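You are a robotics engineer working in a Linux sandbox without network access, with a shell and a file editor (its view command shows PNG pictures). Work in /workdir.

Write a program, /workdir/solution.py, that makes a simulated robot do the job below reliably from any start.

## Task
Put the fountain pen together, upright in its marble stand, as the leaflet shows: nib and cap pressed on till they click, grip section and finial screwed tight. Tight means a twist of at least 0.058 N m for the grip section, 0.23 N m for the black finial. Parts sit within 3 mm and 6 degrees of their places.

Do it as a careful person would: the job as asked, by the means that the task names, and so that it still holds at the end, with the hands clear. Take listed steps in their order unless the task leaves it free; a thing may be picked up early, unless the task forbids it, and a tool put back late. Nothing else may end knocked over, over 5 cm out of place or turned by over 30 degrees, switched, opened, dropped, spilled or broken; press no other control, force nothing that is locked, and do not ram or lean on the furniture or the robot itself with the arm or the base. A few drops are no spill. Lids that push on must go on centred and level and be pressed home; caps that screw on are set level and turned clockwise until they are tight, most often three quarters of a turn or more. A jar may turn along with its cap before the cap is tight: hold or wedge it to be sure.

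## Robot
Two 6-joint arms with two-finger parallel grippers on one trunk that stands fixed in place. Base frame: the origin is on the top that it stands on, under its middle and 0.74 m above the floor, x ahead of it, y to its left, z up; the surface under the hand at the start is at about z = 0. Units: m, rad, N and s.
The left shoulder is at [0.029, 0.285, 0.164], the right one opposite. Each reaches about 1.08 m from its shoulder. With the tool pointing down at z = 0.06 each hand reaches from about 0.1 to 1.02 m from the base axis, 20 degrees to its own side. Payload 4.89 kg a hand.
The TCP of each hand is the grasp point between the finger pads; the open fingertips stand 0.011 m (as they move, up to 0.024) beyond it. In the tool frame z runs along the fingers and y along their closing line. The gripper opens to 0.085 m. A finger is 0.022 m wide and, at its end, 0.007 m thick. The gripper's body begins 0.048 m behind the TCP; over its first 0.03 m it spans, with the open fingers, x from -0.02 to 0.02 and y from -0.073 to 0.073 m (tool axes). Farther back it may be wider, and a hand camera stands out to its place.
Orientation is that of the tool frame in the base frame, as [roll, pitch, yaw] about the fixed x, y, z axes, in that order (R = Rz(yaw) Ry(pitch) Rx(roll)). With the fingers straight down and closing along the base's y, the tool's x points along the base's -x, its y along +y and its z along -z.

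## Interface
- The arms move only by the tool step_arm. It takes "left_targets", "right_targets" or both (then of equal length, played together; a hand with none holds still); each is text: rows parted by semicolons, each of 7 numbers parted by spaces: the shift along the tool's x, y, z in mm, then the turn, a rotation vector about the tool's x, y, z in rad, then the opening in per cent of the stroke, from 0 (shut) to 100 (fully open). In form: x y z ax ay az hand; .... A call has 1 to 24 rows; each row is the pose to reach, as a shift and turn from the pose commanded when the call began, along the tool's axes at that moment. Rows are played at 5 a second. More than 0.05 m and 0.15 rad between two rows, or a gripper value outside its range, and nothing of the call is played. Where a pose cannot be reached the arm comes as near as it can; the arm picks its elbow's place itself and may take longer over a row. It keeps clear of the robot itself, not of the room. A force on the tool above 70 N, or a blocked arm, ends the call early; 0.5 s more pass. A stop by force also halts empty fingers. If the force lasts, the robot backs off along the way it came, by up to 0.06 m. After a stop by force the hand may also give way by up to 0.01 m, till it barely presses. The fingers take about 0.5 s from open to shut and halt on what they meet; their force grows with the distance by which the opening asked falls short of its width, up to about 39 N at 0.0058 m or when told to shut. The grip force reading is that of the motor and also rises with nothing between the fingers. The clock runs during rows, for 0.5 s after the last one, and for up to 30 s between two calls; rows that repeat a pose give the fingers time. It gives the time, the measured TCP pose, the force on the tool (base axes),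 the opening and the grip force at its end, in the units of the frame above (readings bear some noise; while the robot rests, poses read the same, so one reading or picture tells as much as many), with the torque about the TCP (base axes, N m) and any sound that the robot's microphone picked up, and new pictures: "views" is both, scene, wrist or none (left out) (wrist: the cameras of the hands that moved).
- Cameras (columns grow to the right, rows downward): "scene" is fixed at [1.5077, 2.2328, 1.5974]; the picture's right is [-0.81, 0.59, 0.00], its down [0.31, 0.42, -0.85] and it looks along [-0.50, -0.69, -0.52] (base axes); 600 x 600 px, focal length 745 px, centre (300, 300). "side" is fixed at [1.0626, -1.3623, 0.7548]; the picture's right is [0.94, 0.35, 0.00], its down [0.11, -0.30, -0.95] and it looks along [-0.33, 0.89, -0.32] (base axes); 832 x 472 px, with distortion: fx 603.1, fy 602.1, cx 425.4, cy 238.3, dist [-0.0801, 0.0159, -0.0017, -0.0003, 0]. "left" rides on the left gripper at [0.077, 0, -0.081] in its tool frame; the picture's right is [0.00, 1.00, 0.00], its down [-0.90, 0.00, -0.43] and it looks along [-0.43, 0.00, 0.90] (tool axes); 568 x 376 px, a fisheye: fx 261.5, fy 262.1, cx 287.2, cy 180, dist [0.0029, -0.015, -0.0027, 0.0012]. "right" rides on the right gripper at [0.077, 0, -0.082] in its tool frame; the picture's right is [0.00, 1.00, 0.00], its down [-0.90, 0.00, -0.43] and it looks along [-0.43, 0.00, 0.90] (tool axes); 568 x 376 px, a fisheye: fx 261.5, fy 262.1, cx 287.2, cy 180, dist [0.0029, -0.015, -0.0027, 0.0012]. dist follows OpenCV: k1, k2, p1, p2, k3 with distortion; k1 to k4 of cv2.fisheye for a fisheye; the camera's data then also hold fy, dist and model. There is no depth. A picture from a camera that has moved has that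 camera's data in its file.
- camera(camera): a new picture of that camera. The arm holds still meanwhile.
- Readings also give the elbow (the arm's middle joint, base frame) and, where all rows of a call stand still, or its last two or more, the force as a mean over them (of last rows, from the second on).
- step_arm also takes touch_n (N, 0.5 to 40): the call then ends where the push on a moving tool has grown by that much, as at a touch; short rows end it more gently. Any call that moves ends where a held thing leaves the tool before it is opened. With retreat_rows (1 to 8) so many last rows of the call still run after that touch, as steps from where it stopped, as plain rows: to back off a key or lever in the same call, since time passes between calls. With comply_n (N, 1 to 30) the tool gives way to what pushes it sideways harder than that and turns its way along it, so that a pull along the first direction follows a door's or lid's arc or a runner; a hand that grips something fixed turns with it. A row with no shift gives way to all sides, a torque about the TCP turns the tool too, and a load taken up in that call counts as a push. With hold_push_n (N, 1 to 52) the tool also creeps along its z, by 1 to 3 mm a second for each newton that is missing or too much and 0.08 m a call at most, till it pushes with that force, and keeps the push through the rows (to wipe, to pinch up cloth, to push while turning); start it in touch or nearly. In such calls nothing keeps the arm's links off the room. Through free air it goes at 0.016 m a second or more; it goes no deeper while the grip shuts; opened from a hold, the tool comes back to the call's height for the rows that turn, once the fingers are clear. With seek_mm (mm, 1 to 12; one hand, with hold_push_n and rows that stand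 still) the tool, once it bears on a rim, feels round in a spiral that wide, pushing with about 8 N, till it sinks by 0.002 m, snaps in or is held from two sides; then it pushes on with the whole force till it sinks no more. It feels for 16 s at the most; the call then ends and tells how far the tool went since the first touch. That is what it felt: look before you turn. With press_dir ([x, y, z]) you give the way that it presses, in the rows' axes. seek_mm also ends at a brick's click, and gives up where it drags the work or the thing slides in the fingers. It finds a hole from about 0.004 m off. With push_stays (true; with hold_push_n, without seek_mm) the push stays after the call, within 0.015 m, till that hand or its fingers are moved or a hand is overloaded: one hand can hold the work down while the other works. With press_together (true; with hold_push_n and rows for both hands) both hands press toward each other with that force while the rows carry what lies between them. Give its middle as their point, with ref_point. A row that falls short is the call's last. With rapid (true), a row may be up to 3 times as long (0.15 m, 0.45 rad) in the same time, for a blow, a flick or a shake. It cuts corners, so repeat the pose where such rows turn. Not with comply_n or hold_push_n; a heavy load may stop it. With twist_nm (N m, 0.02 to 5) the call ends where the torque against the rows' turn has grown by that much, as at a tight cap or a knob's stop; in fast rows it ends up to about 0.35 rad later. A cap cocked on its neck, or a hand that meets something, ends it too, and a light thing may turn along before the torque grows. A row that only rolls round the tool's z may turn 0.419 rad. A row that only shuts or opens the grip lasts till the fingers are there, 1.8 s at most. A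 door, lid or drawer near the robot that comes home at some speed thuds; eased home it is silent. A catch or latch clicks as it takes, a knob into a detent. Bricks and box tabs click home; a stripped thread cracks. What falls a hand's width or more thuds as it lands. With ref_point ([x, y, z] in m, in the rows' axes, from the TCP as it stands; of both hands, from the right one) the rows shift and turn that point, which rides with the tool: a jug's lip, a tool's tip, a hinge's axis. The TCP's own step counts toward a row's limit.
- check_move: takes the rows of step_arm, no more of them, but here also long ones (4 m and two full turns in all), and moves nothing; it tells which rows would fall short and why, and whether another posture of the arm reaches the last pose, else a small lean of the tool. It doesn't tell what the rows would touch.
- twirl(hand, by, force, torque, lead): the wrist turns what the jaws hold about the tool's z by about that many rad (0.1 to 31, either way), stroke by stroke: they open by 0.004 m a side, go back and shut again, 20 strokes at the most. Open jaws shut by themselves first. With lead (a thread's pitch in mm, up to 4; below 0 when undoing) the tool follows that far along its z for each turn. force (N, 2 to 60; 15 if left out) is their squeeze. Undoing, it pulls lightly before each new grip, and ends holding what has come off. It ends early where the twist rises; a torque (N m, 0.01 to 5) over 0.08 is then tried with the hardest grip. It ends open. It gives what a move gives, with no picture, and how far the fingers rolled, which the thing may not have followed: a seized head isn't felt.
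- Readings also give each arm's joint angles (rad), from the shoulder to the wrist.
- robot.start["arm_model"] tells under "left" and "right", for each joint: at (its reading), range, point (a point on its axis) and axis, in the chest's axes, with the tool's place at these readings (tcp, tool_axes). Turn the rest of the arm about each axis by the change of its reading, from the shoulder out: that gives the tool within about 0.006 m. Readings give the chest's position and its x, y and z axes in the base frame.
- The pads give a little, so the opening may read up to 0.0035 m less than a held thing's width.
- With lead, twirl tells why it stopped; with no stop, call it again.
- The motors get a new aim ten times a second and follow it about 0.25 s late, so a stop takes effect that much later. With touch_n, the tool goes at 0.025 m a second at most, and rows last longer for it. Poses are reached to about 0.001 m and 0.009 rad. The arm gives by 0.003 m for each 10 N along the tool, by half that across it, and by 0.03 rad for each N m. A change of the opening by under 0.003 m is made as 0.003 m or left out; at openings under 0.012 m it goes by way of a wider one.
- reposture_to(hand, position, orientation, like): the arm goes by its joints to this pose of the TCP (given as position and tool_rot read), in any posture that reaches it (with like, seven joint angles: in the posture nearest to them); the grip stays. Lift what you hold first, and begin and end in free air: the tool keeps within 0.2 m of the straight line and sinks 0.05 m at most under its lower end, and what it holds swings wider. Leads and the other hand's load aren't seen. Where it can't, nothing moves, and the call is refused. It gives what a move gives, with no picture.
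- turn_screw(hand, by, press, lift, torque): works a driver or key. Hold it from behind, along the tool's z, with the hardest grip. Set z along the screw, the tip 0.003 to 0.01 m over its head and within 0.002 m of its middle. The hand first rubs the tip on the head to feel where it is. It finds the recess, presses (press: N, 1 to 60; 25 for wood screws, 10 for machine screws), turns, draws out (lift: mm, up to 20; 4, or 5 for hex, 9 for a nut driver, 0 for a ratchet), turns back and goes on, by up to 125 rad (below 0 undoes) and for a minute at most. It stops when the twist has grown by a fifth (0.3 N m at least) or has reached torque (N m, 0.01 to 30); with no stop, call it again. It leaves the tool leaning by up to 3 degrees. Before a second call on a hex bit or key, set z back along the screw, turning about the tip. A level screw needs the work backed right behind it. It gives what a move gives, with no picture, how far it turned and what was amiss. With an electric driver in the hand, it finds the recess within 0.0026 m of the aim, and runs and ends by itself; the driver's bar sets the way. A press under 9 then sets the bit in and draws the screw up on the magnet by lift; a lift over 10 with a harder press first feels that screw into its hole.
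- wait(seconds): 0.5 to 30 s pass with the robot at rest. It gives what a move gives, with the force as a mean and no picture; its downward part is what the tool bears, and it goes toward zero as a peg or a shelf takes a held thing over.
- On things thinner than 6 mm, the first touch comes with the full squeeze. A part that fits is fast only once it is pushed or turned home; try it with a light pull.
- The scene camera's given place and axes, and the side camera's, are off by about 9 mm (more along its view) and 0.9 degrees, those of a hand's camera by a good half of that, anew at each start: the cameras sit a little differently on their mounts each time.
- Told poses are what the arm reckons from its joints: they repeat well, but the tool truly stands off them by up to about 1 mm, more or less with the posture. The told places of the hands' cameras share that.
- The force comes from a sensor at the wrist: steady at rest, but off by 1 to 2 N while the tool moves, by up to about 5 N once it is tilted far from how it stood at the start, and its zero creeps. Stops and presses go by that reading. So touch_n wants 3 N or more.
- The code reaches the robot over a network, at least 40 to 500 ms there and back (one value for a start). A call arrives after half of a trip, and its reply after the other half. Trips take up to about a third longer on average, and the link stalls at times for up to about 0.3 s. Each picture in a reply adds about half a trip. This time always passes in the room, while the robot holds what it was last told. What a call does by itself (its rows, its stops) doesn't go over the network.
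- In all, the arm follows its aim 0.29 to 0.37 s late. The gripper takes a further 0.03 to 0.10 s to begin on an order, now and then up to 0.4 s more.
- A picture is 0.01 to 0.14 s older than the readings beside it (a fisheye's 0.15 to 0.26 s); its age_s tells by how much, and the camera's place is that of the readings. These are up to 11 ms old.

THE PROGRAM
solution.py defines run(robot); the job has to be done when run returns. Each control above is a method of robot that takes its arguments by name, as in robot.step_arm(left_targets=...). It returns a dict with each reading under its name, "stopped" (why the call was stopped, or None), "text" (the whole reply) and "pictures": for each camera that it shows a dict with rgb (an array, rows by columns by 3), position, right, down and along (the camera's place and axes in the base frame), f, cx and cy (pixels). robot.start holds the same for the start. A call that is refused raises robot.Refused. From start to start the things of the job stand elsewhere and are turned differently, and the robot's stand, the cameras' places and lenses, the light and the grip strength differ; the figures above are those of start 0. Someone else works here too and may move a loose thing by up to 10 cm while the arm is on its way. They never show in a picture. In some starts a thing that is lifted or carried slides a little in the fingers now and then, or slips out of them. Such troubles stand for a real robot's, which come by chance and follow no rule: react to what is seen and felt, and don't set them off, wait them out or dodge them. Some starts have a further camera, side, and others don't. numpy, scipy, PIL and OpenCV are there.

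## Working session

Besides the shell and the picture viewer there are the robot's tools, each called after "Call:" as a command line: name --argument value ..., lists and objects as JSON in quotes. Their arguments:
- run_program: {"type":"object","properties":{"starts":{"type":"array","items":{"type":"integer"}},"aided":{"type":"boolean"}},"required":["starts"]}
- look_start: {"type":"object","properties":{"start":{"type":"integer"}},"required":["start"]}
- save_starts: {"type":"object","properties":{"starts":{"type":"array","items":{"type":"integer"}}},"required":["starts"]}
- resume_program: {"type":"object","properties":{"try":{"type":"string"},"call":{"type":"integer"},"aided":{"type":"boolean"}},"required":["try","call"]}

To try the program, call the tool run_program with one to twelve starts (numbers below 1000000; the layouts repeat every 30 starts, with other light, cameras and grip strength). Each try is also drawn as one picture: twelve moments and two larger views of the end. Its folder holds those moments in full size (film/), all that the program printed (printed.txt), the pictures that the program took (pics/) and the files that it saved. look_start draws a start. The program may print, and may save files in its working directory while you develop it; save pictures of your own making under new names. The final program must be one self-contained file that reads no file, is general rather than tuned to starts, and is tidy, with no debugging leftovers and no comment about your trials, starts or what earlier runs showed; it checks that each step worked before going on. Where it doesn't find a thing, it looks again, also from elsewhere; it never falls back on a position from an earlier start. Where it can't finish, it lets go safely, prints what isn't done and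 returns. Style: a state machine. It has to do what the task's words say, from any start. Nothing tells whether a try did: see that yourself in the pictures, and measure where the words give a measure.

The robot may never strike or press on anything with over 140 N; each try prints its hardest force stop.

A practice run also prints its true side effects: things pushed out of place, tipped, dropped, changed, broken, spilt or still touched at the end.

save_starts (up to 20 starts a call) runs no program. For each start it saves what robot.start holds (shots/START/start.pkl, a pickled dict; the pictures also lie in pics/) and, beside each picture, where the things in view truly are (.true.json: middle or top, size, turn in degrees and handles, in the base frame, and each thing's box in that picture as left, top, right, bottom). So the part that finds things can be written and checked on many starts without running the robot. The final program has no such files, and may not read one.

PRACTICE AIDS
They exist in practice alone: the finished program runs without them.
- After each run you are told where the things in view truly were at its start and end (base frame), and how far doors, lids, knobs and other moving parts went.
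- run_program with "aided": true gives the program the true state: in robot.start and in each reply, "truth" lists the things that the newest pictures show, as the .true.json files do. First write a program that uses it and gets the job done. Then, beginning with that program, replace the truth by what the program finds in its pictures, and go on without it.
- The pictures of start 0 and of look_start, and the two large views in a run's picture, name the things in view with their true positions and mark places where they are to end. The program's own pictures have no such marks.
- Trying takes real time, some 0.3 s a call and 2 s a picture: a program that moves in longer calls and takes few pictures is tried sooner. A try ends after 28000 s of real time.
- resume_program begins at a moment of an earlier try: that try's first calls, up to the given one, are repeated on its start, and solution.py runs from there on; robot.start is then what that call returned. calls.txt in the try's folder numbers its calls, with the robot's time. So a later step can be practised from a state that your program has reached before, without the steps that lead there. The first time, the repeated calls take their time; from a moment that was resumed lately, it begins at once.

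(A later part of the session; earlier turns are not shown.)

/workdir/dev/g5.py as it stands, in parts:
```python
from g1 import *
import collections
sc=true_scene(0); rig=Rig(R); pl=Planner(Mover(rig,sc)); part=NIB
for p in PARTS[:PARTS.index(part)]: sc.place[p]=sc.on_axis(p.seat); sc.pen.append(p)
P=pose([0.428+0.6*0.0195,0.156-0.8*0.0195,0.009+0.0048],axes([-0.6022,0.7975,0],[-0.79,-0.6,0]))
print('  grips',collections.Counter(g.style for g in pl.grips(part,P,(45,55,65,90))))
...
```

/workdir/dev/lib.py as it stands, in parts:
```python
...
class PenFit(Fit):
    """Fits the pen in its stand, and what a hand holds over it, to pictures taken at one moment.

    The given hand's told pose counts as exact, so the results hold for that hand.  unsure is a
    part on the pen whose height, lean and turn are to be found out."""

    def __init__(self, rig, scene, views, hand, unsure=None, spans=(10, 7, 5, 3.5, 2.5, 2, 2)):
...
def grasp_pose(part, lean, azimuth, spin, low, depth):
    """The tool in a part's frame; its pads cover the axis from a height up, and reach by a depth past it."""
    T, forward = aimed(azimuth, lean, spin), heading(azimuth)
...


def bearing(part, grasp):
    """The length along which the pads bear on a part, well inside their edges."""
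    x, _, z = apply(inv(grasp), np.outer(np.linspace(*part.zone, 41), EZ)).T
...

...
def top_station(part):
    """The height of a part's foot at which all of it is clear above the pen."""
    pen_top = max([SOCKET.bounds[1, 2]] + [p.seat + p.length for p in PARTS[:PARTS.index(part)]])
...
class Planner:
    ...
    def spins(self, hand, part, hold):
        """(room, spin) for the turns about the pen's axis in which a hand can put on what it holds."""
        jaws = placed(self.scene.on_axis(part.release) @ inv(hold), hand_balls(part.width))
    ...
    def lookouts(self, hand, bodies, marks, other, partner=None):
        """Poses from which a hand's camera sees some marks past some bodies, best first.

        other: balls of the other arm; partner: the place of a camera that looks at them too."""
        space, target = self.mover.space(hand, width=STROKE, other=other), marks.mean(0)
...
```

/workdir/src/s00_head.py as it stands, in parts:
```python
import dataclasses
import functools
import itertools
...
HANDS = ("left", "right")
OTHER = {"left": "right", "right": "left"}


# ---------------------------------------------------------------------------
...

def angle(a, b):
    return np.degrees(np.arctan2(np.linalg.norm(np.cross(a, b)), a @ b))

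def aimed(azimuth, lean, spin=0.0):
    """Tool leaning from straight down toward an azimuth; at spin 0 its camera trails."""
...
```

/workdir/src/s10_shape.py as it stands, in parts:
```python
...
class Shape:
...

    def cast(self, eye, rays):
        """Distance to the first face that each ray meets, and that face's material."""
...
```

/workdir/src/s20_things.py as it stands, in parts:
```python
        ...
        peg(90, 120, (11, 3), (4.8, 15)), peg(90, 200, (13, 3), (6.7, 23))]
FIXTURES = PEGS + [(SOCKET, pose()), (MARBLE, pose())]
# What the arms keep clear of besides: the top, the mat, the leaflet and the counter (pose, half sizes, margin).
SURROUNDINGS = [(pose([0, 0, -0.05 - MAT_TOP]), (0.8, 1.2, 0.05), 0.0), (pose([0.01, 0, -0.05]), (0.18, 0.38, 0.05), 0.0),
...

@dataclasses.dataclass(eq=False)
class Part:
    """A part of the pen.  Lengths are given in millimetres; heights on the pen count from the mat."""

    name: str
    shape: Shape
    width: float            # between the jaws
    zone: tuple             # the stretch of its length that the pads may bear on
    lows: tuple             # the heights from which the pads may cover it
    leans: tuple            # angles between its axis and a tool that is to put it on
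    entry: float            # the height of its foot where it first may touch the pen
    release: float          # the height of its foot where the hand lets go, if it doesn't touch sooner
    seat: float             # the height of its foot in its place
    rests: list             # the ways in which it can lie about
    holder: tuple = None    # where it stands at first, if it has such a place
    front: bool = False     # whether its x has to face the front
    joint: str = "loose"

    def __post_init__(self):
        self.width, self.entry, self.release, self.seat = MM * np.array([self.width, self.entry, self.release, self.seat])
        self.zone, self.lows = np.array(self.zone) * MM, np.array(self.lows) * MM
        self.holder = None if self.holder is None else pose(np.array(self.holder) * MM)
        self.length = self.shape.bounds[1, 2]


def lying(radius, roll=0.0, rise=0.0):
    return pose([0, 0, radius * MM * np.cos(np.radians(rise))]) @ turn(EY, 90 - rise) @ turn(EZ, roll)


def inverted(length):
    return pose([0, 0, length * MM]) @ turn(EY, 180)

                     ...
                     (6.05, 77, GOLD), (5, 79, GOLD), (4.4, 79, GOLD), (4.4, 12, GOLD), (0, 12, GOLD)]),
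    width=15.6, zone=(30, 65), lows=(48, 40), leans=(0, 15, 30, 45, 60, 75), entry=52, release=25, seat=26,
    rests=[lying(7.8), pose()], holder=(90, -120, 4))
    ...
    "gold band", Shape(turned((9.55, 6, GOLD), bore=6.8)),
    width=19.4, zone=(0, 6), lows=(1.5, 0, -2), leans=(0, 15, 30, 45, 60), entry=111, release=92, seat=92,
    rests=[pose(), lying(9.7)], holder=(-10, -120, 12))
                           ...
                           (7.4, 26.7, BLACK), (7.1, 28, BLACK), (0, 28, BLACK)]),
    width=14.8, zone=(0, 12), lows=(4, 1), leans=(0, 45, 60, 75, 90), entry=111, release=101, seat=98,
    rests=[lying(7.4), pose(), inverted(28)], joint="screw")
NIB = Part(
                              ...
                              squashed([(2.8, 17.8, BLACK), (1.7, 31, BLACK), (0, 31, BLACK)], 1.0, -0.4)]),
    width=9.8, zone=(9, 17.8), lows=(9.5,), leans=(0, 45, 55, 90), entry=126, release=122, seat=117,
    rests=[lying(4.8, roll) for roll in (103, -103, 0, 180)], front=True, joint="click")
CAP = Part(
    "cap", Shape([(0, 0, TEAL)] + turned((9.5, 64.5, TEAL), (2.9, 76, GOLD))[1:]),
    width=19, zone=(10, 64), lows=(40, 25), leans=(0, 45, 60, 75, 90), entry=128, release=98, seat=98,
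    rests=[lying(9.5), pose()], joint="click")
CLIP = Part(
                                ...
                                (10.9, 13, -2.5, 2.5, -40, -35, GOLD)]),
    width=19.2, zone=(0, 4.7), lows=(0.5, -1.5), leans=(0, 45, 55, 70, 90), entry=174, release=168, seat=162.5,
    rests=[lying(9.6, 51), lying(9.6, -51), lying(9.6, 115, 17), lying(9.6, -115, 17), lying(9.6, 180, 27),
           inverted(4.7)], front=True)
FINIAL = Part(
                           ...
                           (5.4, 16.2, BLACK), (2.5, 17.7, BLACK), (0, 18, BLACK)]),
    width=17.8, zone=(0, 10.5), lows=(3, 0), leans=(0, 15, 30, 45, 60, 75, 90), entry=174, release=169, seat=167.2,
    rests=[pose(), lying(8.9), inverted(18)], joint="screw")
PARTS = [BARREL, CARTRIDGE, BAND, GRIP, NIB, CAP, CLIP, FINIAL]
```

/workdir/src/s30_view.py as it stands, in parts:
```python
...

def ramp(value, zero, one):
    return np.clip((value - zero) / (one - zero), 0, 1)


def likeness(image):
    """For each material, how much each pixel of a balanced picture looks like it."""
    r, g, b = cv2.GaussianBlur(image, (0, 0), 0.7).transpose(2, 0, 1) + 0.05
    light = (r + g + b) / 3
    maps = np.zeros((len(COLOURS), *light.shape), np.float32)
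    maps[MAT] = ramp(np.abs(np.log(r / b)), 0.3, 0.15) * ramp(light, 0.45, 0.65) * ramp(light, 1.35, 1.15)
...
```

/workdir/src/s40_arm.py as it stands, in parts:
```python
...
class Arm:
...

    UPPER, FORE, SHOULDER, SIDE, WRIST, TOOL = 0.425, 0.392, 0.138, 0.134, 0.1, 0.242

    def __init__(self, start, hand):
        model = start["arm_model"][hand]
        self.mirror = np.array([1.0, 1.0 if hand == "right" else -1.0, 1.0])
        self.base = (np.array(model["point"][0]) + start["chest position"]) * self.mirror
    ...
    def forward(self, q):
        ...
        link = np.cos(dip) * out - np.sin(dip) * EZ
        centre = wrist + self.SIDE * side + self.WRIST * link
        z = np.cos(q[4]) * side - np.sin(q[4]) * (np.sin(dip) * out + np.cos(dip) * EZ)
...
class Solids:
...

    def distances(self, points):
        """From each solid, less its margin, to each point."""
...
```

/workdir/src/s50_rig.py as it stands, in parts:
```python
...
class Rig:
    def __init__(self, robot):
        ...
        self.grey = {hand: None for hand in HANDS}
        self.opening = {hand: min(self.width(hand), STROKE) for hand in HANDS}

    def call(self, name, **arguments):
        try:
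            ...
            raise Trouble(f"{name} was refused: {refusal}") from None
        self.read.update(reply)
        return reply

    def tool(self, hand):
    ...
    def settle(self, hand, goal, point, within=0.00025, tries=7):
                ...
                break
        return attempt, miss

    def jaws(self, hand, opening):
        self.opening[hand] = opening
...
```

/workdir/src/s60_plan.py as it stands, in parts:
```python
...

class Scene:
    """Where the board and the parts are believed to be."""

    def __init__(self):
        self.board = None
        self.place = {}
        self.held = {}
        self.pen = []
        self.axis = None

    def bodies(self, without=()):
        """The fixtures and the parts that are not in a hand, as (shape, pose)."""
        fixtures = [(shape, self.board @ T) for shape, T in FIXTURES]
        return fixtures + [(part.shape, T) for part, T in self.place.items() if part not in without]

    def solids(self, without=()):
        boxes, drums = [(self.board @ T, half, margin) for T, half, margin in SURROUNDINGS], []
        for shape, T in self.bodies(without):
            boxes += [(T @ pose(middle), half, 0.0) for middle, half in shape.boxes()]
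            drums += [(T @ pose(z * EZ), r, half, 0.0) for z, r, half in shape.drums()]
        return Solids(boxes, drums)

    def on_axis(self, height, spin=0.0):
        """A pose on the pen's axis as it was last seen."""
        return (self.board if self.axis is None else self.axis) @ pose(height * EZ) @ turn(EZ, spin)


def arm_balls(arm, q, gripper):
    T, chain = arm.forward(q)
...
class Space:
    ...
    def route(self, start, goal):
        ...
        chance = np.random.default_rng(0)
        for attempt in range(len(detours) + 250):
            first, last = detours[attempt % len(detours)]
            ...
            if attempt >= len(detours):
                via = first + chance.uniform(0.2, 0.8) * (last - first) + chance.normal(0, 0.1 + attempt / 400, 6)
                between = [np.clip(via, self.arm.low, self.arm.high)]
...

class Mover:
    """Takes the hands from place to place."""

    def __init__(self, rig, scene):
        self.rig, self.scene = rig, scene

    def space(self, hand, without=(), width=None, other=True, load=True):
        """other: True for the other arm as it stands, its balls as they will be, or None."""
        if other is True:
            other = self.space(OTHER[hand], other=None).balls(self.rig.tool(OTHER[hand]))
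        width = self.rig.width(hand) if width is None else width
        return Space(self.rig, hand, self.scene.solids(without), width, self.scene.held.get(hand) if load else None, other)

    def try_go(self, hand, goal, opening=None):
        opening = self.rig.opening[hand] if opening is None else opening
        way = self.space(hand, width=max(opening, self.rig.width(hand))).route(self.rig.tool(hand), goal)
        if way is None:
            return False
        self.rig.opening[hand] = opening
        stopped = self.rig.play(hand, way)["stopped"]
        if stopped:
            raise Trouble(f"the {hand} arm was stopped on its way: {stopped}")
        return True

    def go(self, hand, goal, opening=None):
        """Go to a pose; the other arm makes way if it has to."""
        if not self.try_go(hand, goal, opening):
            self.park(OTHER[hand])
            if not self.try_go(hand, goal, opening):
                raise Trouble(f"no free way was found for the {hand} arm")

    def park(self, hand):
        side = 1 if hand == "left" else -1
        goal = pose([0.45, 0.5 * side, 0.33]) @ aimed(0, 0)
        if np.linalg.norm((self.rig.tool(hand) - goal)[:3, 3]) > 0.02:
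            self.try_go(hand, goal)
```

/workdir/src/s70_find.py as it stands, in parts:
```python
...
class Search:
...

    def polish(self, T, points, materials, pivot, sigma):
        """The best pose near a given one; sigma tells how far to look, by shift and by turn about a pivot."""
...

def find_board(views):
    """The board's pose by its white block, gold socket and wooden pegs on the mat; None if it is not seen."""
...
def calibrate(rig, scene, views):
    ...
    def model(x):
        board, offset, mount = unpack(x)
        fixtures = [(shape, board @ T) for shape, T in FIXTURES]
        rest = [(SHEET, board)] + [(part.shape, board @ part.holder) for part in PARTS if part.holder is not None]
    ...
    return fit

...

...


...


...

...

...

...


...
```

View /workdir/tmp/a.png

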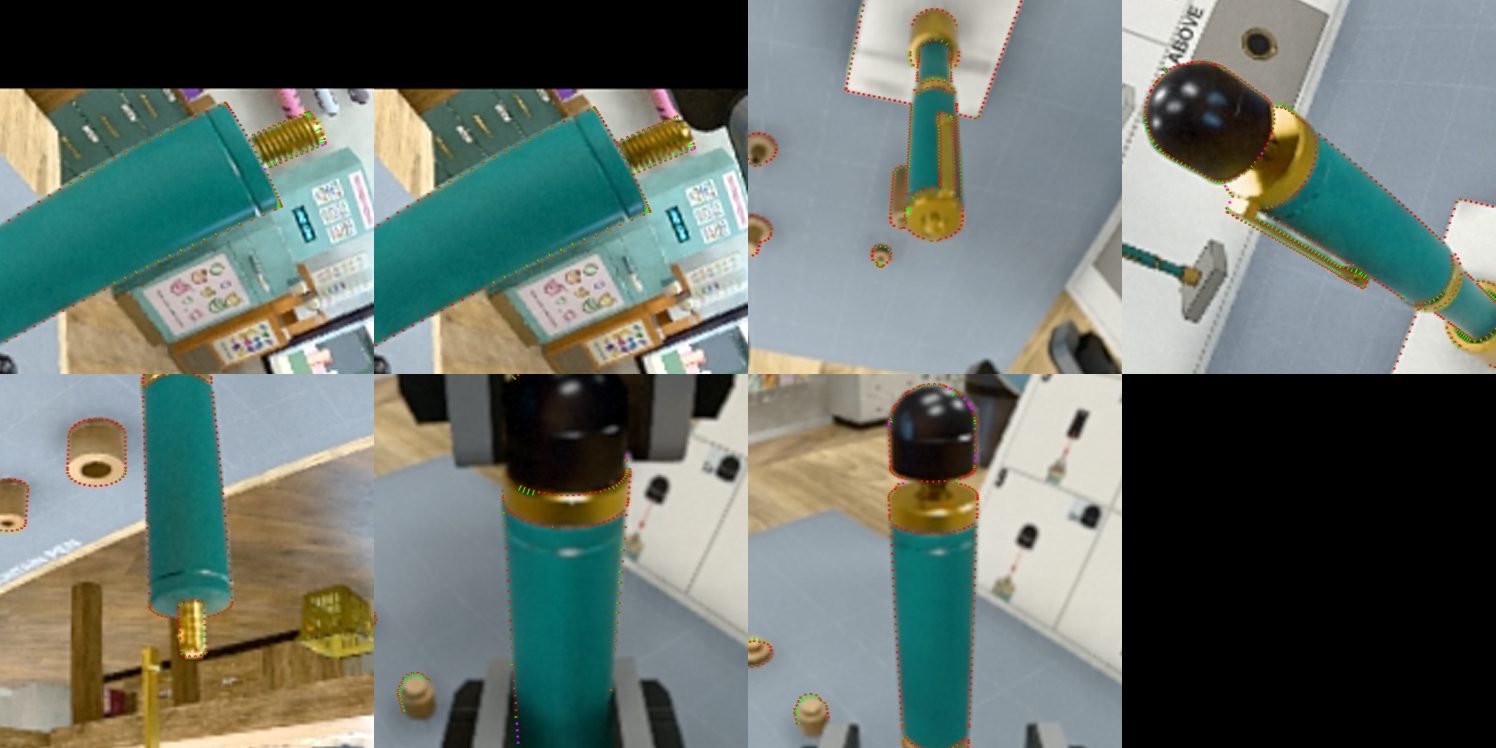

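```bash
cd /workdir
python - <<'E'
p='src/s00_head.py'; s=open(p).read()
s=s.replace("import dataclasses\nimport functools","import collections\nimport dataclasses\nimport enum\nimport functools")
s=s.replace('''OTHER = {"left": "right", "right": "left"}
''','''OTHER = {"left": "right", "right": "left"}
SIDE = {"left": 1, "right": -1}
''')
s=s.replace('''def angle(a, b):''','''def azimuth_of(vector):
    return np.degrees(np.arctan2(vector[1], vector[0]))


def angle(a, b):''')
s=s.replace('''def aimed(azimuth''','''def ramp(value, zero, one):
    return np.clip((value - zero) / (one - zero), 0, 1)


def backed(T, by):
    return T @ pose(-by * EZ)


def aimed(azimuth''')
open(p,'w').write(s)

p='src/s30_view.py'; s=open(p).read()
s=s.replace('''def ramp(value, zero, one):
    return np.clip((value - zero) / (one - zero), 0, 1)


''','')
open(p,'w').write(s)

p='src/s10_shape.py'; s=open(p).read()
s=s.replace('''    def cast(self, eye, rays):''','''    def skin(self):
        """Points all over the shape, two millimetres apart or so."""
        points = [r * heading(phi) + z * EZ for a, b in zip(self.rz, self.rz[1:])
                  for r, z in np.linspace(a, b, int(np.linalg.norm(b - a) / 0.002) + 2) for phi in range(0, 360, 15)]
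        points += [point for low, high in zip(self.low, self.high)
                   for point in grid(*[np.linspace(a, b, int((b - a) / 0.002) + 2) for a, b in zip(low, high)])]
        return np.vstack([points] + [apply(T, shape.skin()) for shape, T, _ in self.extras])

    def cast(self, eye, rays):''')
open(p,'w').write(s)

p='src/s20_things.py'; s=open(p).read()
s=s.replace("FIXTURES = PEGS + [(SOCKET, pose()), (MARBLE, pose())]\n","STAND = [(SOCKET, pose()), (MARBLE, pose())]\n")
a=s.index('@dataclasses.dataclass'); b=s.index('def lying')
s=s[:a]+'''@dataclasses.dataclass(eq=False)
class Part:
    """A part of the pen.  Lengths are given in millimetres; heights on the pen count from the mat."""

    name: str
    shape: Shape
    width: float            # between the jaws
    zone: tuple             # the stretch of its length that the pads may bear on
    lows: tuple             # the heights from which the pads may cover it; the first is for a hand from above
    leans: tuple            # angles between its axis and a tool that is to put it on
    entry: float            # the height of its foot where it first may touch the pen
    release: float          # the height of its foot where the hand lets go, if it doesn't touch sooner
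    seat: float             # the height of its foot in its place
    rests: list             # the ways in which it can lie about
    holder: tuple = None    # where it stands at first, if it has such a place
    front: bool = False     # whether its x has to face the front
    pushes: tuple = ()      # for a click fit: the forces to try, one after the other
    thread: float = 0.0     # for a screw fit: the length of the thread,
    torques: tuple = ()     # and the twists to try for, down to the least that will do

    def __post_init__(self):
        for length in ("width", "zone", "lows", "entry", "release", "seat", "thread"):
            setattr(self, length, MM * np.array(getattr(self, length)))
        self.holder = None if self.holder is None else pose(np.array(self.holder) * MM)
        self.length = self.shape.bounds[1, 2]

    def middle(self, T):
        return apply(T, self.shape.middle)


'''+s[b:]
s=s.replace("entry=52, release=25, seat=26","entry=52, release=25.5, seat=26")
s=s.replace("entry=111, release=92, seat=92","entry=111, release=93.5, seat=92")
s=s.replace("entry=111, release=101, seat=98","entry=111, release=101.3, seat=98").replace('inverted(28)], joint="screw")','inverted(28)], thread=4, torques=(0.16, 0.1))')
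s=s.replace('front=True, joint="click")','front=True, pushes=(13, 20, 28))').replace("entry=126, release=122, seat=117","entry=126, release=121.8, seat=117")
s=s.replace('Shape([(0, 0, TEAL)] + turned((9.5, 64.5, TEAL), (2.9, 76, GOLD))[1:])','Shape([(0, 0, TEAL), (9.5, 0, TEAL), (9.5, 63.7, TEAL), (2.9, 63.7, GOLD), (2.9, 74.5, GOLD),\n                  (2.2, 76, GOLD), (0, 76, GOLD)])')
s=s.replace("zone=(10, 64), lows=(40, 25), leans=(0, 45, 60, 75, 90), entry=128, release=98, seat=98","zone=(10, 63), lows=(40, 25), leans=(0, 45, 60, 75, 90), entry=128, release=98.5, seat=98").replace('pose()], joint="click")','pose()], pushes=(22, 32, 44))')
s=s.replace("lows=(0.5, -1.5), leans=(0, 45, 55, 70, 90), entry=174, release=168, seat=162.5","lows=(1.2, -1.5), leans=(0, 45, 55, 70, 90), entry=174, release=167, seat=162")
s=s.replace("""rests=[lying(9.6, 51), lying(9.6, -51), lying(9.6, 115, 17), lying(9.6, -115, 17), lying(9.6, 180, 27),
           inverted(4.7)]""","""rests=[lying(9.6, 51), lying(9.6, -51), lying(9.6, 115, 17), lying(9.6, -115, 17), lying(9.6, 180, 27),
           inverted(4.7)]""")
s=s.replace("entry=174, release=169, seat=167.2","entry=174, release=171.8, seat=166.8").replace('inverted(18)], joint="screw")','inverted(18)], thread=6, torques=(0.33, 0.28, 0.25))')
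s+='''# While a part is screwed on, the other hand holds this part, at one of these heights.
COUNTERHOLD = {GRIP: (BARREL, (0.073, 0.069)), FINIAL: (CAP, (0.11, 0.1085, 0.107))}
PITCH = 1 * MM
'''
open(p,'w').write(s)

p='src/s40_arm.py'; s=open(p).read()
s=s.replace('''    def distances(self, points):''','''    @classmethod
    def of(cls, bodies, boxes=()):
        """The solids that cover some (shape, pose) bodies, along with further boxes."""
        return cls([*boxes, *[(T @ pose(middle), half, 0.0) for shape, T in bodies for middle, half in shape.boxes()]],
                   [(T @ pose(z * EZ), r, half, 0.0) for shape, T in bodies for z, r, half in shape.drums()])

    def distances(self, points):''')
s=s.replace("UPPER, FORE, SHOULDER, SIDE, WRIST, TOOL =","UPPER, FORE, SHOULDER, ASIDE, WRIST, TOOL =").replace("self.SIDE","self.ASIDE")
s=s.replace('self.mirror = np.array([1.0, 1.0 if hand == "right" else -1.0, 1.0])','self.mirror = np.array([1.0, -SIDE[hand], 1.0])')
open(p,'w').write(s)

p='src/s50_rig.py'; s=open(p).read()
s=s.replace('''        self.opening = {hand: min(self.width(hand), STROKE) for hand in HANDS}
''','''        self.opening = {hand: min(self.width(hand), STROKE) for hand in HANDS}
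        self.heard = ""
''')
s=s.replace('''        self.read.update(reply)
''','''        self.read.update(reply)
        self.heard += str(reply.get("heard") or "")
''')
s=s.replace('''                break
        return attempt, miss
''','''                break
''')
open(p,'w').write(s)

p='src/s60_plan.py'; s=open(p).read()
a=s.index('class Scene'); b=s.index('def arm_balls')
s=s[:a]+'''class Scene:
    """Where things are believed to be.

    loose: the poses of parts that lie about; pen: those of parts on the stand, in its frame;
    held: for a hand, its part and that part's pose in the tool."""

    def __init__(self):
        self.board = self.stand = None
        self.loose, self.pen, self.held = {}, {}, {}

    def pegs(self):
        return [(shape, self.board @ T) for shape, T in PEGS]

    def bodies(self, without=()):
        """The pegs, the stand and the parts that are not in a hand, as (shape, pose)."""
        parts = {**self.loose, **{part: self.stand @ T for part, T in self.pen.items()}}
        return (self.pegs() + [(shape, self.stand @ T) for shape, T in STAND]
                + [(part.shape, T) for part, T in parts.items() if part not in without])

    def solids(self, without=()):
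        return Solids.of(self.bodies(without), [(self.board @ T, half, margin) for T, half, margin in SURROUNDINGS])

    def on_axis(self, height, spin=0.0):
        return self.stand @ pose(height * EZ) @ turn(EZ, spin)


'''+s[b:]
s=s.replace("range(len(detours) + 250)","range(len(detours) + 150)").replace("0.1 + attempt / 400","0.1 + attempt / 250")
a=s.index('class Mover')
s=s[:a]+'''class Mover:
    """Takes the hands from place to place."""

    PARKED = {hand: pose([0.45, 0.5 * SIDE[hand], 0.33]) @ aimed(0, 0) for hand in HANDS}

    def __init__(self, rig, scene):
        self.rig, self.scene = rig, scene

    def swept(self, hand, poses, width=None):
        """Balls that cover an arm and its load in some poses."""
        space = Space(self.rig, hand, None, self.rig.width(hand) if width is None else width, self.scene.held.get(hand))
        return np.vstack([space.balls(T) for T in poses])

    def space(self, hand, width, without=(), other=None, load=None):
        """other: balls that cover the other arm; if none are given, it is taken to be parked."""
        if other is None:
            other = self.swept(OTHER[hand], [self.PARKED[OTHER[hand]]], STROKE)
        return Space(self.rig, hand, self.scene.solids(without), width, load, other)

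    def try_go(self, hand, goal, opening=None):
        """Go to a pose, if there is a free way; the jaws go to an opening meanwhile."""
        rig = self.rig
        opening = rig.opening[hand] if opening is None else opening
        other = self.swept(OTHER[hand], [rig.tool(OTHER[hand])])
        space = self.space(hand, max(opening, rig.width(hand)), other=other, load=self.scene.held.get(hand))
        way = space.route(rig.tool(hand), goal)
        if way is None:
            return False
        rig.opening[hand] = opening
        stopped = rig.play(hand, way)["stopped"]
        if stopped:
            raise Trouble(f"the {hand} arm was stopped on its way: {stopped}")
        return True

    def go(self, hand, goal, opening=None):
        """The same; the other arm makes way if it has to."""
        return self.try_go(hand, goal, opening) or (self.park(OTHER[hand]) and self.try_go(hand, goal, opening))

    def park(self, hand):
        """Gives whether the hand has moved."""
        there = np.linalg.norm((self.rig.tool(hand) - self.PARKED[hand])[:3, 3]) < 0.02
        return not there and self.try_go(hand, self.PARKED[hand])
'''
open(p,'w').write(s)

p='src/s70_find.py'; s=open(p).read()
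a=s.index("    def polish"); b=s.index("def find_board")
s=s[:a].rstrip()+"\n\n\n"+s[b:]
s=s.replace("for shape, T in FIXTURES]","for shape, T in PEGS + STAND]")
s=s.replace("    scene.board, offset, rig.mount = unpack(fit.x)\n","    scene.board, offset, rig.mount = unpack(fit.x)\n    scene.stand = scene.board\n")
a=s.index("def apart(")
s=s[:a]+'''def apart(part, A, B):
    return np.linalg.norm(part.middle(A) - part.middle(B))


def alike(part, A, B):
    """Whether two poses of a part are near enough to lead to the same fit."""
    turned_alike = angle(A[:3, 2], B[:3, 2]) < 30 and not (part.front and angle(A[:3, 0], B[:3, 0]) > 50)
    return turned_alike and apart(part, A, B) < 0.007


def levelled(part, T):
    """A pose tipped about the part's middle into the nearest of its rests."""
    up, ups = T[2, :3], [rest[2, :3] for rest in part.rests]
    if not part.front:
        ups = [np.hypot(*u[:2]) * heading(azimuth_of(up)) + u[2] * EZ for u in ups]
    nearest = max(ups, key=lambda u: u @ up)
    axis = np.cross(nearest, up)
    return T @ about(part.shape.middle, [0, 0, 0, *axis / (np.linalg.norm(axis) + 1e-12) * np.radians(angle(nearest, up))])


def grounded(part, T, board):
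    return shifted(T, sunk(part, T, board) * EZ)


def settled(part, T, board):
    """A fitted pose, put exactly into a rest if it is near enough to one."""
    rest = grounded(part, levelled(part, T), board)
    near = angle(rest[:3, 2], T[:3, 2]) < 5 and angle(rest[:3, 0], T[:3, 0]) < 18 and apart(part, rest, T) < 0.002
    return rest if near else T


def refine(part, T, views, others, level=False):
    """Fit a loose part's pose, or only slide it on the level; the last picture counts as exact."""
    middle = part.middle(T)
    sigma = [0.003, 0.003, 1e-6, 1e-6, 1e-6, 0.1, 1e-6] if level else [0.003, 0.003, 0.001, 0.08, 0.08, 0.15, 0.3]
    sigma[6] = sigma[6] if part.front else 1e-6
    rests = [others + view.hands() for view in views]

    def placed_by(x):
        return about(middle, x[:6]) @ T @ pose(R=rot(x[6] * EZ))

    def model(x):
        body, errors = [(part.shape, placed_by(x))], np.append(x[7:], [0, 0, 0]).reshape(-1, 3)
        return [(shifted(view.T, error), body, rest) for view, error, rest in zip(views, errors, rests)]

    fit = Fit(views, model, sigma + [0.0004] * 3 * (len(views) - 1), spans=(5, 3.5, 2.5, 2, 2))
    return placed_by(fit.x), fit


def sightings(part, search, board, fixed):
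    """(merit, pose) of the places where the pictures may show a loose part, among bodies known for sure."""
    starts, found = [], []
    for merit, T in guesses(part, search, board):
        if merit < 0.15 or len(starts) == 16:
            break
        near = [other for other in starts if apart(part, T, other) < 0.035]
        if len(near) < 6 and not any(alike(part, T, other) for other in near):
            starts.append(T)
    home = [] if part.holder is None else [board @ part.holder]
    for index, start in enumerate(home + starts):
        middle = part.middle(start)
        distances = [np.linalg.norm(view.T[:3, 3] - middle) for view in search.views]
        views = [search.views[i] for i in np.argsort(distances) if search.shows(i, middle)][:3]
        if not views:
            continue
        T, fit = refine(part, start, views[::-1], fixed + [(SHEET, board)], level=index < len(home))
        share, count = fit.support()
        colour = search.shares(T[None], *surface(part.shape, T))[0]
        depth = sunk(part, T, board) if index >= len(home) else 0.0
        resting = ramp(depth, -0.02, -0.004) * ramp(depth, 0.007, 0.003)
        found.append((share * min(count / 25, 1) * (0.3 + 0.7 * colour) * resting, T))
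    return sorted(found, key=lambda sighting: -sighting[0])


def locate(scene, views, parts):
    """For each of some loose parts that the pictures may show: (merit, pose).  No two get the same thing."""
    fixed = scene.bodies(without=parts)
    search = Search(views, [body for body in fixed if body[0] is not MARBLE])
    found = [(merit, part, T) for part in parts for merit, T in sightings(part, search, scene.board, fixed)]
    seen = {}
    for merit, part, T in sorted(found, key=lambda sighting: -sighting[0]):
        taken = [Solids.of([(other.shape, place)]).distances(apply(T, part.shape.skin())).min(0) < MM
                 for other, (_, place) in seen.items()]
        if part not in seen and all(inside.mean() < 0.15 for inside in taken):
            seen[part] = merit, settled(part, T, scene.board)
    return seen
'''
open(p,'w').write(s)
E
cat > src/s75_pen.py <<'E'


class PenFit(Fit):
    """Fits the pen in its stand, and what a hand holds over it, to pictures taken at one moment.

    The given hand's told pose counts as exact, so stand, axis and hold are as that hand has to take
    them.  pen holds the parts' poses from the axis.  unsure is a part on the pen whose height,
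    lean and turn are to be found out; guess is its pose, or the held part's, to start from."""

    def __init__(self, rig, scene, views, hand, unsure=None, guess=None):
        self.scene, self.tool, self.views = scene, rig.tool(hand), views
        self.load, self.first_hold = scene.held.get(hand, (None, None))
        self.first_pen = dict(scene.pen)
        if guess is not None and unsure is not None:
            self.first_pen[unsure] = guess
        elif guess is not None:
            self.first_hold = guess
        sigmas = [[0.0012] * 3 + [0.002, 0.002, 0.005], [0.0003] * 2 + [0.0001, 0.012, 0.012, 1e-6]]
        sigmas.append([0.003, 0.0003, 0.003, 0.02, 0.08, 0.02] if self.load else [1e-6] * 6)
        for part in scene.pen:
            play = 0.0004 if part in (CARTRIDGE, BAND, CLIP) else 0.0001
            sigmas.append([0.001, 0.001, 0.004, 0.04, 0.04, 0.3 if part.front else 1e-6] if part is unsure
                          else [play, play, 0.0002, 1e-6, 1e-6, 0.05 if part.front else 1e-6])
        sigmas += [[0.0003] * 3 + [0.002] * 3 if view.hand == hand else [0.0012] * 3 + [0.003] * 3 for view in views]
        self.rest = [(SHEET, scene.board)] + scene.pegs() + [(part.shape, T) for part, T in scene.loose.items()]
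        super().__init__(views, self.arrange, np.ravel(sigmas), spans=(10, 7, 5, 3.5, 2.5, 2, 2))
        self.arrange(self.x)

    def arrange(self, x):
        x = x.reshape(-1, 6)
        self.stand = self.scene.stand @ nudge(x[0])
        self.axis = self.stand @ about(SOCKET.middle, x[1])
        self.pen = {part: T @ nudge(six) for (part, T), six in zip(self.first_pen.items(), x[3:])}
        fitted = [(part.shape, self.axis @ T) for part, T in self.pen.items()]
        if self.load:
            self.hold = about(apply(self.first_hold, self.load.zone.mean() * EZ), x[2]) @ self.first_hold
            fitted.append((self.load.shape, self.tool @ self.hold))
        fitted += [(shape, self.stand @ T) for shape, T in STAND]
        return [(view.T @ nudge(six), fitted, self.rest + view.hands()) for view, six in zip(self.views, x[3 + len(self.pen):])]

    def support_of(self, part):
        return self.support([*self.pen, self.load].index(part))
E
cat > src/s80_grasp.py <<'E'


# ---------------------------------------------------------------------------
# Choosing how to take a part, where to lay it down, and from where to watch it
# ---------------------------------------------------------------------------

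PAD_HALF, PAD_LENGTH = 0.011, 0.0375
GAPE, TIGHT_GAPE = 0.009, 0.005
HOVER = 0.05
DEPTHS = np.array([11, 8, 6.5, 5.5, 4.5, 3.8, 3.2, 2.6, 2.1]) * MM
# Open places on the board, best first.
SPOTS = [(0.125, 0.0)] + [(x, side * y) for x, y in ((0.13, 0.05), (0.04, 0.16), (0.155, 0.16), (0.05, 0.28), (0.14, 0.28))
                          for side in (1, -1)]


def grasp_pose(part, lean, azimuth, spin, low, depth):
    """The tool in a part's frame; its pads cover the axis from a height up, and reach by a depth past it."""
    T, forward = aimed(azimuth, lean, spin), heading(azimuth)
    cosine, sine = np.cos(np.radians(lean)), np.sin(np.radians(lean))
    edge = min(depth / max(cosine, 1e-6), 2 * PAD_HALF)
    corner = depth * forward + (low + edge * sine - (depth - edge * cosine) * cosine / max(sine, 1e-6)) * EZ
    return shifted(T, corner - finger_tip(part.width) * T[:3, 2] - PAD_HALF * (cosine * forward + sine * EZ))


def from_above(part, height, azimuth):
    """The tool on a part whose foot is at some height on the pen, from the pen's axis."""
    return shifted(grasp_pose(part, 0, azimuth, 0, part.lows[0], PAD_HALF), height * EZ)


def bearing(part, grasp):
    """The length along which the pads bear on a part, well inside their edges."""
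    x, _, z = apply(inv(grasp), np.outer(np.linspace(*part.zone, 41), EZ)).T
    beyond = z - finger_tip(part.width)
    return np.ptp(part.zone) * np.mean((np.abs(x) < PAD_HALF - MM) & (beyond < -MM) & (beyond > -PAD_LENGTH))


def centred(part, hold):
    """A round part's pose in the tool once the jaws have closed on it."""
    R, middle = axes(hold[:3, 2] * [1, 0, 1], hold[:3, 0]), part.zone.mean() * EZ
    return pose(apply(hold, middle) * [1, 0, 1] - R @ middle, R)


def top_station(part):
    """The height of a part's foot at which all of it is clear above the pen."""
    pen_top = max([SOCKET.bounds[1, 2]] + [p.seat + p.length for p in PARTS[:PARTS.index(part)]])
    return pen_top + 0.016 - part.shape.bounds[0, 2]


def ring_marks(T, radius, *heights):
    return apply(T, [radius * heading(phi) + z * EZ for phi in range(0, 360, 60) for z in heights])


@dataclasses.dataclass(eq=False)
class Grasp:
    merit: float
    tool: np.ndarray
    width: float
    opening: float
    style: tuple = None     # grasps of one style need the same room at the pen
    hand: str = None


def best_first(grasps):
    return sorted(grasps, key=lambda grasp: -grasp.merit)


class Planner:
    def __init__(self, mover):
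        self.mover, self.rig, self.scene = mover, mover.rig, mover.scene

    def approach(self, solids, tool, width):
        """(merit, opening) for jaws that come down round something; None if they don't fit."""
        for gape in (GAPE, TIGHT_GAPE):
            jaws = hand_balls(width + gape)
            around = solids.room(np.vstack([placed(backed(tool, by), jaws) for by in (0.012, 0.03)]))
            if around > 1.5 * MM and solids.room(placed(tool, np.vstack([jaws, hand_balls(width)]))) > 0.9 * MM:
                return min(around / 0.01, 0.6) + gape / 0.015, width + gape
        return None

    def grips(self, part, P):
        """The ways in which the jaws fit round a part in some pose, so as to put it on the pen."""
        upright = abs(P[2, 2]) > 0.9
        azimuths = azimuth_of(P[0] if upright else -P[2]) + (np.arange(0, 360, 15) if upright else np.arange(-36, 37, 12))
        solids = self.scene.solids(without=[part]).near(P[:3, 3], 0.2)
        own = Solids([(pose(middle), half, 0.0) for middle, half in part.shape.boxes()]) if part.shape.boxes() else None
        pads = np.vstack([hand_balls(part.width + TIGHT_GAPE), hand_balls(part.width)])
        pads = pads[pads[:, 3] == 0]
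        found = []
        for lean, azimuth, low, spin in itertools.product(part.leans, azimuths, part.lows, (0, 180)):
            R = P[:3, :3] @ aimed(azimuth, lean)[:3, :3]
            if R[2, 2] > -0.6 or (spin and not lean):
                continue
            for depth in DEPTHS if lean else DEPTHS[:1]:
                G = grasp_pose(part, lean, azimuth, spin, low, depth)
                if solids.room(placed(P @ G, pads)) > 0.95 * MM and (own is None or own.room(placed(G, pads)) > 0.3 * MM):
                    break
            else:
                continue
            borne = bearing(part, G) / min(np.ptp(part.zone), 0.012)
            way_in = self.approach(solids, P @ G, part.width) if borne > 0.35 else None
            if way_in:
                merit = min(borne, 1) + min(2 * depth / part.width, 0.7) + way_in[0] - 1.5 * abs(R[2, 1]) - lean / 300
                found.append(Grasp(merit, P @ G, part.width, way_in[1], (lean, spin, low, depth)))
        return best_first(found)

    def pinches(self, part, P):
        """The ways in which the jaws can lift a part from above, anywhere along it or by its ends."""
        solids = self.scene.solids(without=[part]).near(P[:3, 3], 0.2)
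        skin, found = apply(P, part.shape.skin()), []
        for azimuth in azimuth_of(P[:3, 2]) + np.arange(0, 360, 15 if abs(P[2, 2]) > 0.9 else 90):
            frame = pose(apply(P, part.zone.mean() * EZ)) @ aimed(azimuth, 0)
            x, y, z = apply(inv(frame), skin).T
            for middle in np.arange(-0.032, 0.033, 0.004):
                for tip in z.max() - np.array([1, 2, 4, 7, 10, 13]) * MM:
                    between = (np.abs(x - middle) < PAD_HALF + MM) & (z < tip + 0.5 * MM)
                    borne = (np.abs(x - middle) < PAD_HALF - 3 * MM) & (z < tip - 2 * MM)
                    if borne.sum() < 8 or not np.ptp(y[between]) - 0.5 * MM < np.ptp(y[borne]) < 0.032:
                        continue
                    width = np.ptp(y[between])
                    tool = frame @ pose([middle, y[between].min() + width / 2, tip - finger_tip(width)])
                    way_in = self.approach(solids, tool, width)
                    if way_in:
                        covered = min(tip - z[borne].min(), 0.012) / 0.012
                        found.append(Grasp(way_in[0] + covered - abs(middle) / 0.02 - width / 0.06, tool, width, way_in[1]))
                        break
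        return best_first(found)

    def reachable(self, part, grasps):
        """Some grasps, each with every hand that can reach it."""
        space = functools.cache(lambda hand, opening: self.mover.space(hand, opening, [part]))
        for grasp in grasps:
            for hand in HANDS if grasp.tool[1, 3] > 0 else HANDS[::-1]:
                room = space(hand, grasp.opening).room
                if room(grasp.tool) > 0 and room(backed(grasp.tool, HOVER), shifted(grasp.tool, 0.04 * EZ)) > 0.002:
                    yield dataclasses.replace(grasp, hand=hand)

    def spins(self, hand, part, hold):
        """(room, spin) for the turns about the pen's axis in which a hand can put on what it holds."""
        scene = self.scene
        if scene.solids([part]).room(placed(scene.on_axis(part.release) @ inv(hold), hand_balls(part.width))) < 0.2 * MM:
            return []
        space, found = self.mover.space(hand, part.width + GAPE, [part, *scene.pen]), []
        for spin in np.arange(-180, 180, 10):
            tools = [scene.on_axis(height, spin) @ inv(hold) for height in (part.release, top_station(part) + 0.01)]
            room = space.room(*tools, backed(tools[0], 0.035))
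            if room > 0.006:
                joints = space.arm.joints(tools[0])
                found.append((min(room, 0.03, 0.1 * min(*(joints - space.arm.low), *(space.arm.high - joints))), spin))
        return sorted(found, key=lambda item: -item[0] + abs(item[1]) * (1e-4 if part.front else 1e-7))

    def direct(self, part, P, rooms):
        """Grasps from which a part can go straight onto the pen; rooms keeps the room there by hand and style."""
        for grasp in self.reachable(part, self.grips(part, P)):
            key = grasp.hand, grasp.style
            if key not in rooms:
                rooms[key] = max([room for room, _ in self.spins(grasp.hand, part, inv(grasp.tool) @ P)], default=0)
            if rooms[key]:
                grasp.merit += rooms[key] / 0.06
                yield grasp

    def resting_places(self, hand, part, hold, lay, rooms):
        """Poses in which a hand can lay down a part the way it lay, for a direct grasp to follow."""
        scene = self.scene
        space = self.mover.space(hand, part.width + GAPE, [part])
        things = Solids.of(scene.bodies([part]))
        lay = levelled(part, lay)
        for least in (2.4, 0.0):
            for (x, y), yaw in itertools.product(SPOTS, sorted(range(-180, 180, 30), key=abs)):
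                P = turn(EZ, yaw) @ lay
                P = grounded(part, shifted(P, apply(scene.board, [x, y, 0]) - part.middle(P)), scene.board)
                tool = P @ inv(hold)
                if (things.room(placed(P, part.shape.balls())) > 0.02 and space.room(shifted(tool, 0.006 * EZ)) > 0.002
                        and space.room(shifted(tool, 0.04 * EZ), backed(tool, HOVER)) > 0.006
                        and any(grasp.merit > least for grasp in itertools.islice(self.direct(part, P, rooms), 3))):
                    yield P

    def lookouts(self, hand, marks, bodies, other, dips, distances, liking):
        """Poses from which a hand's camera sees some marks past some bodies, best first.

        other: balls of the other arm; liking: how good a direction of view is."""
        space, target = self.mover.space(hand, STROKE, other=other), marks.mean(0)
        eyes = []
        for azimuth, dip, distance in grid(np.arange(0, 360, 15), dips, distances):
            along = heading(azimuth) * np.cos(np.radians(dip)) - EZ * np.sin(np.radians(dip))
            eye = target - distance * along
            beyond = trace(bodies, eye, unit(marks - eye))[0] - np.linalg.norm(marks - eye, axis=1)
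            seen = np.mean(np.where(beyond > 0.1, 1.0, 0.7) * (beyond > 0))
            eyes.append((seen ** 2 * liking(along) / (distance + 0.1), eye, along))
        for _, eye, along in sorted(eyes, key=lambda item: -item[0]):
            for pitch, roll in itertools.product((-5, -20, 8), (180, 0, 120, -120, 60, -60)):
                T = pose(eye, axes(along, np.cross(along, EZ))) @ turn(EZ, roll) @ turn(EX, pitch) @ inv(MOUNT)
                if space.room(T) > 0.012:
                    yield T
                    break

    def twist(self, hand, part, azimuths, by, other=None):
        """(azimuth, degrees): where a hand from above can turn a part farthest toward a given turn; or None."""
        space = self.mover.space(hand, part.width + GAPE, self.scene.pen, other)

        @functools.cache
        def wrist(azimuth):
            tools = [self.scene.stand @ from_above(part, part.seat + up, azimuth) for up in (0, part.thread + 0.035)]
            return space.arm.joints(tools[0])[5] if space.room(*tools) > 0.006 else np.nan

        def reach(azimuth):
            turned, step = 0, 10 * np.sign(by)
            while abs(turned) < abs(by) and abs(wrist((azimuth + turned + step) % 360) - wrist((azimuth + turned) % 360)) < 1:
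                turned += step
            return np.clip(turned, -abs(by), abs(by))

        ways = [(azimuth, reach(azimuth)) for azimuth in azimuths if not np.isnan(wrist(azimuth % 360))]
        return max(ways, key=lambda way: abs(way[1]) - 2 * abs(wrist(way[0] % 360)), default=None)

    def holds(self, part, heights):
        """(hand, pose from the pen's axis) of the ways to hold a part of the pen from the side, roomiest first."""
        scene, found = self.scene, []
        others = scene.solids(without=[p for p in scene.pen if p is not CLIP])
        for hand in HANDS:
            space = self.mover.space(hand, part.width + 2 * GAPE, scene.pen)
            for lean, spin, azimuth in grid((85, 78, 70), (180, 0), np.arange(0, 360, 8)):
                poses = [pose(height * EZ) @ backed(aimed(azimuth, lean, spin), finger_tip(part.width) - 0.01) for height in heights]
                if space.arm.joints(scene.stand @ poses[0]) is None:
                    continue
                H = next((H for H in poses if others.room(placed(scene.stand @ H, hand_balls(part.width))) > 0.7 * MM), None)
                room = -1 if H is None else space.room(*[scene.stand @ backed(H, by) for by in (0, 0.02, 0.04)])
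                if room > 0.005:
                    joints = space.arm.joints(scene.stand @ H)
                    slack = min(*(joints - space.arm.low), *(space.arm.high - joints))
                    found.append((min(room, 0.015, 0.1 * slack) + lean * 1e-4, hand, H))
        return [(hand, H) for _, hand, H in sorted(found, key=lambda item: -item[0])]

    def teams(self, part):
        """(holding hand, its pose from the pen's axis, (first azimuth, stroke) for the other) to screw a part on."""
        base, heights = COUNTERHOLD[part]
        found = []
        for hand, H in self.holds(base, heights)[:40]:
            other = self.mover.swept(hand, [self.scene.stand @ H], base.width + GAPE)
            way = self.twist(OTHER[hand], part, np.arange(0, 360, 10), -160, other)
            if way and way[1] <= -50:
                found.append((min(-way[1], 120) - 1.5 * len(found), hand, H, way))
        return [team[1:] for team in sorted(found, key=lambda team: -team[0])]
E
cat > dev/g1.py <<'E'
from off import *
st=pickle.load(open('/workdir/shots/0/start.pkl','rb'))
class R: start=st
def true_pose(p,tr,flip=0):
    T=turn(EZ,tr['yaw']+(270 if p is CLIP else 90+flip))@(p.rests[1] if p is CLIP else p.rests[0]); m=p.middle(T)
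    return shifted(T,[tr['centre'][0]-m[0],tr['centre'][1]-m[1],MAT_TOP])
def true_scene(s,flip=0):
    t=truth(s); sc=Scene(); c=t['marble pen stand']['centre']; sc.board=sc.stand=pose([c[0],c[1],MAT_TOP])
    for p in PARTS: sc.loose[p]=sc.board@p.holder if p.holder is not None else true_pose(p,t[NAMES[p.name]],flip)
    return sc
if __name__=='__main__':
  import sys
  for s in map(int,sys.argv[2:]):
    sc=true_scene(s,int(sys.argv[1])); rig=Rig(R); pl=Planner(Mover(rig,sc)); out=[]; t0=time.time()
    for p in PARTS:
        rooms={}; P=sc.loose[p]
        G=best_first(itertools.islice(pl.direct(p,P,rooms),12))
        if G: o='%.1f%s%d/%d%s'%(G[0].merit,G[0].hand[0],G[0].style[0],G[0].style[1],'t' if G[0].opening-p.width<0.006 else '')
        else:
            o='NONE'
            for g in itertools.islice(pl.reachable(p,pl.pinches(p,P)),4):
                Q=next(pl.resting_places(g.hand,p,inv(g.tool)@P,P,rooms),None); o='NOSPOT'
                if Q is not None: o='RELAY%s%.1f w%.0f'%(g.hand[0],g.merit,g.width*1e3); break
        out.append(p.name[-4:]+':'+o)
        del sc.loose[p]; sc.pen[p]=pose(p.seat*EZ)
    print(s,' '.join(out[3:]),'%.0fs'%(time.time()-t0), [o for o in out[:3] if '0/0' not in o[8:] or 't' in o[5:]],flush=True)
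E
cd dev && python build.py && export OMP_NUM_THREADS=1 OPENBLAS_NUM_THREADS=1 && (timeout 550 python g1.py 0 $(seq 0 29) > ../tmp/g1a.txt 2>&1 & sleep 3; timeout 550 python g1.py 180 $(seq 0 29) > ../tmp/g1b.txt 2>&1; wait); cat ../tmp/g1a.txt; grep "NO\|RELAY" ../tmp/g1b.txt
```

```text
0 tion:1.9r90/180  nib:2.8r45/0 cap:3.2l45/0 clip:2.8r70/180 nial:3.0l0/0 5s []
1 tion:2.9l90/180  nib:2.9l90/180 cap:3.1l75/0 clip:3.2r45/0 nial:3.0l0/0 5s []
2 tion:2.8l45/0  nib:2.8l45/0 cap:3.2l45/0 clip:3.2l45/0 nial:3.0l0/0 6s []
3 tion:2.9l90/180  nib:2.9l90/180 cap:3.2l45/0 clip:3.2l45/0 nial:3.0l0/0 6s []
4 tion:2.8r90/180  nib:2.9r90/180 cap:RELAYl1.9 w19 clip:3.2r70/0 nial:3.0l0/0 6s []
5 tion:2.7l90/180  nib:2.8l45/0 cap:3.1l75/180 clip:3.2l70/0 nial:3.0l0/0 5s ['idge:2.9r15/0']
6 tion:2.8r90/180  nib:RELAYl1.8 w10 cap:3.0r90/180 clip:3.2r70/0 nial:3.0l0/0 6s []
7 tion:2.9r90/180  nib:NONE cap:3.2r45/0 clip:3.2r70/0 nial:3.0l0/0 6s []
8 tion:2.9r90/180  nib:2.2r90/180t cap:3.0l75/0 clip:2.6r45/0 nial:3.0l0/0 5s []
9 tion:2.8l45/0  nib:2.8l45/0 cap:3.2l45/0 clip:3.2r45/0 nial:3.0l0/0 6s []
10 tion:1.8r90/180t  nib:2.9r90/180 cap:3.2r60/0 clip:3.2r45/0 nial:3.0l0/0 5s []
11 tion:2.9l90/180  nib:2.9l90/180 cap:3.2l45/0 clip:RELAYr1.9 w5 nial:3.0l0/0 5s ['idge:2.9r15/0']
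12 tion:2.9r90/180  nib:NONE cap:3.2r60/0 clip:2.6r90/180 nial:NONE 4s []
13 tion:2.9r90/180  nib:NONE cap:3.1r75/0 clip:2.9r70/0t nial:RELAYr1.9 w18 6s []
14 tion:2.8l45/0  nib:2.8l45/0 cap:3.2r45/0 clip:3.2l45/0 nial:3.0r0/0 6s []
15 tion:2.9r90/180  nib:RELAYl0.7 w7 cap:3.2l60/0 clip:3.2r70/0 nial:3.0l0/0 5s []
16 tion:2.9r90/180  nib:NONE cap:3.2r60/0 clip:3.2r70/0 nial:3.0r0/0 5s []
17 tion:2.9l90/180  nib:2.9l90/180 cap:3.2l45/0 clip:3.2l45/0 nial:3.0l0/0 6s ['idge:2.9r15/0']
18 tion:2.8r45/0  nib:2.8l45/0 cap:3.2l45/0 clip:3.2l45/0 nial:3.0l0/0 5s []
19 tion:2.3l90/180  nib:2.9l90/180 cap:3.2l45/0 clip:3.2l70/0 nial:3.0l0/0 5s ['idge:2.9r15/0']
20 tion:2.8l45/0  nib:2.9l90/180 cap:3.2r60/0 clip:3.2l45/0 nial:3.0r0/0 6s ['idge:2.9r15/0']
21 tion:2.6l75/0  nib:2.8r45/0 cap:3.2l45/0 clip:NONE nial:3.0l0/0 5s []
22 tion:2.6l75/0  nib:2.6l90/180 cap:2.4r75/0 clip:3.2l70/0 nial:3.0l0/0 5s []
23 tion:2.6l75/0  nib:2.6l90/180 cap:3.0l75/0 clip:3.2r70/0 nial:3.0r0/0 5s []
24 tion:2.8r45/0  nib:2.4r45/0 cap:3.2l45/0 clip:3.2r45/0 nial:3.0r0/0 6s []
25 tion:2.9r90/180  nib:2.9r90/180 cap:3.1r75/0 clip:3.2r45/0 nial:3.0r0/0 5s []
26 tion:2.6r75/180  nib:RELAYr0.7 w7 cap:3.1r75/0 clip:3.2r70/0 nial:NONE 6s []
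27 tion:2.9l90/180  nib:RELAYl1.2 w10 cap:3.2l45/0 clip:2.3l90/180 nial:3.0l0/0 6s []
28 tion:2.9l90/180  nib:NONE cap:3.2r60/0 clip:3.2l45/0 nial:3.0l0/0 6s []
29 tion:2.9r90/180  nib:NONE cap:2.3l60/0 clip:3.2l45/0 nial:3.0l0/0 6s []
5 tion:2.9l90/180  nib:NONE cap:3.2r60/0 clip:3.2l70/0 nial:3.0l0/0 5s ['idge:2.9r15/0']
8 tion:2.9r90/180  nib:RELAYl1.2 w10 cap:3.2r45/0 clip:2.6r45/0 nial:3.0l0/0 6s []
10 tion:2.0r90/180t  nib:2.9r90/180 cap:NONE clip:3.2r45/0 nial:3.0l0/0 4s []
11 tion:2.9l90/180  nib:RELAYr1.8 w10 cap:3.2l45/0 clip:RELAYr1.9 w5 nial:3.0l0/0 5s ['idge:2.9r15/0']
12 tion:2.8r90/180  nib:2.8r45/0 cap:3.2r45/0 clip:2.6r90/180 nial:NONE 5s []
13 tion:2.9r90/180  nib:2.8l45/0 cap:3.1r75/0 clip:2.9r70/0t nial:RELAYr1.9 w18 6s []
15 tion:2.9r90/180  nib:RELAYl1.4 w10 cap:3.1r75/0 clip:3.2r70/0 nial:3.0l0/0 5s []
16 tion:2.9r90/180  nib:NONE cap:3.2l60/0 clip:3.2r70/0 nial:3.0r0/0 5s []
20 tion:NONE  nib:2.9l90/180 cap:3.2l60/0 clip:3.2l45/0 nial:3.0r0/0 6s ['idge:2.9r15/0']
21 tion:2.6l75/0  nib:2.8l45/0 cap:3.2l45/0 clip:NONE nial:3.0l0/0 5s []
26 tion:2.6r90/180  nib:RELAYr1.4 w10 cap:3.1r75/0 clip:3.2r70/0 nial:NONE 6s []
27 tion:2.9l90/180  nib:NONE cap:3.2l45/0 clip:2.3l90/180 nial:3.0l0/0 5s []
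28 tion:2.9l90/180  nib:NONE cap:3.1l75/0 clip:3.2l45/0 nial:3.0l0/0 6s []
29 tion:2.9r90/180  nib:RELAYl0.6 w6 cap:3.0l75/0 clip:3.2l45/0 nial:3.0l0/0 5s []
```

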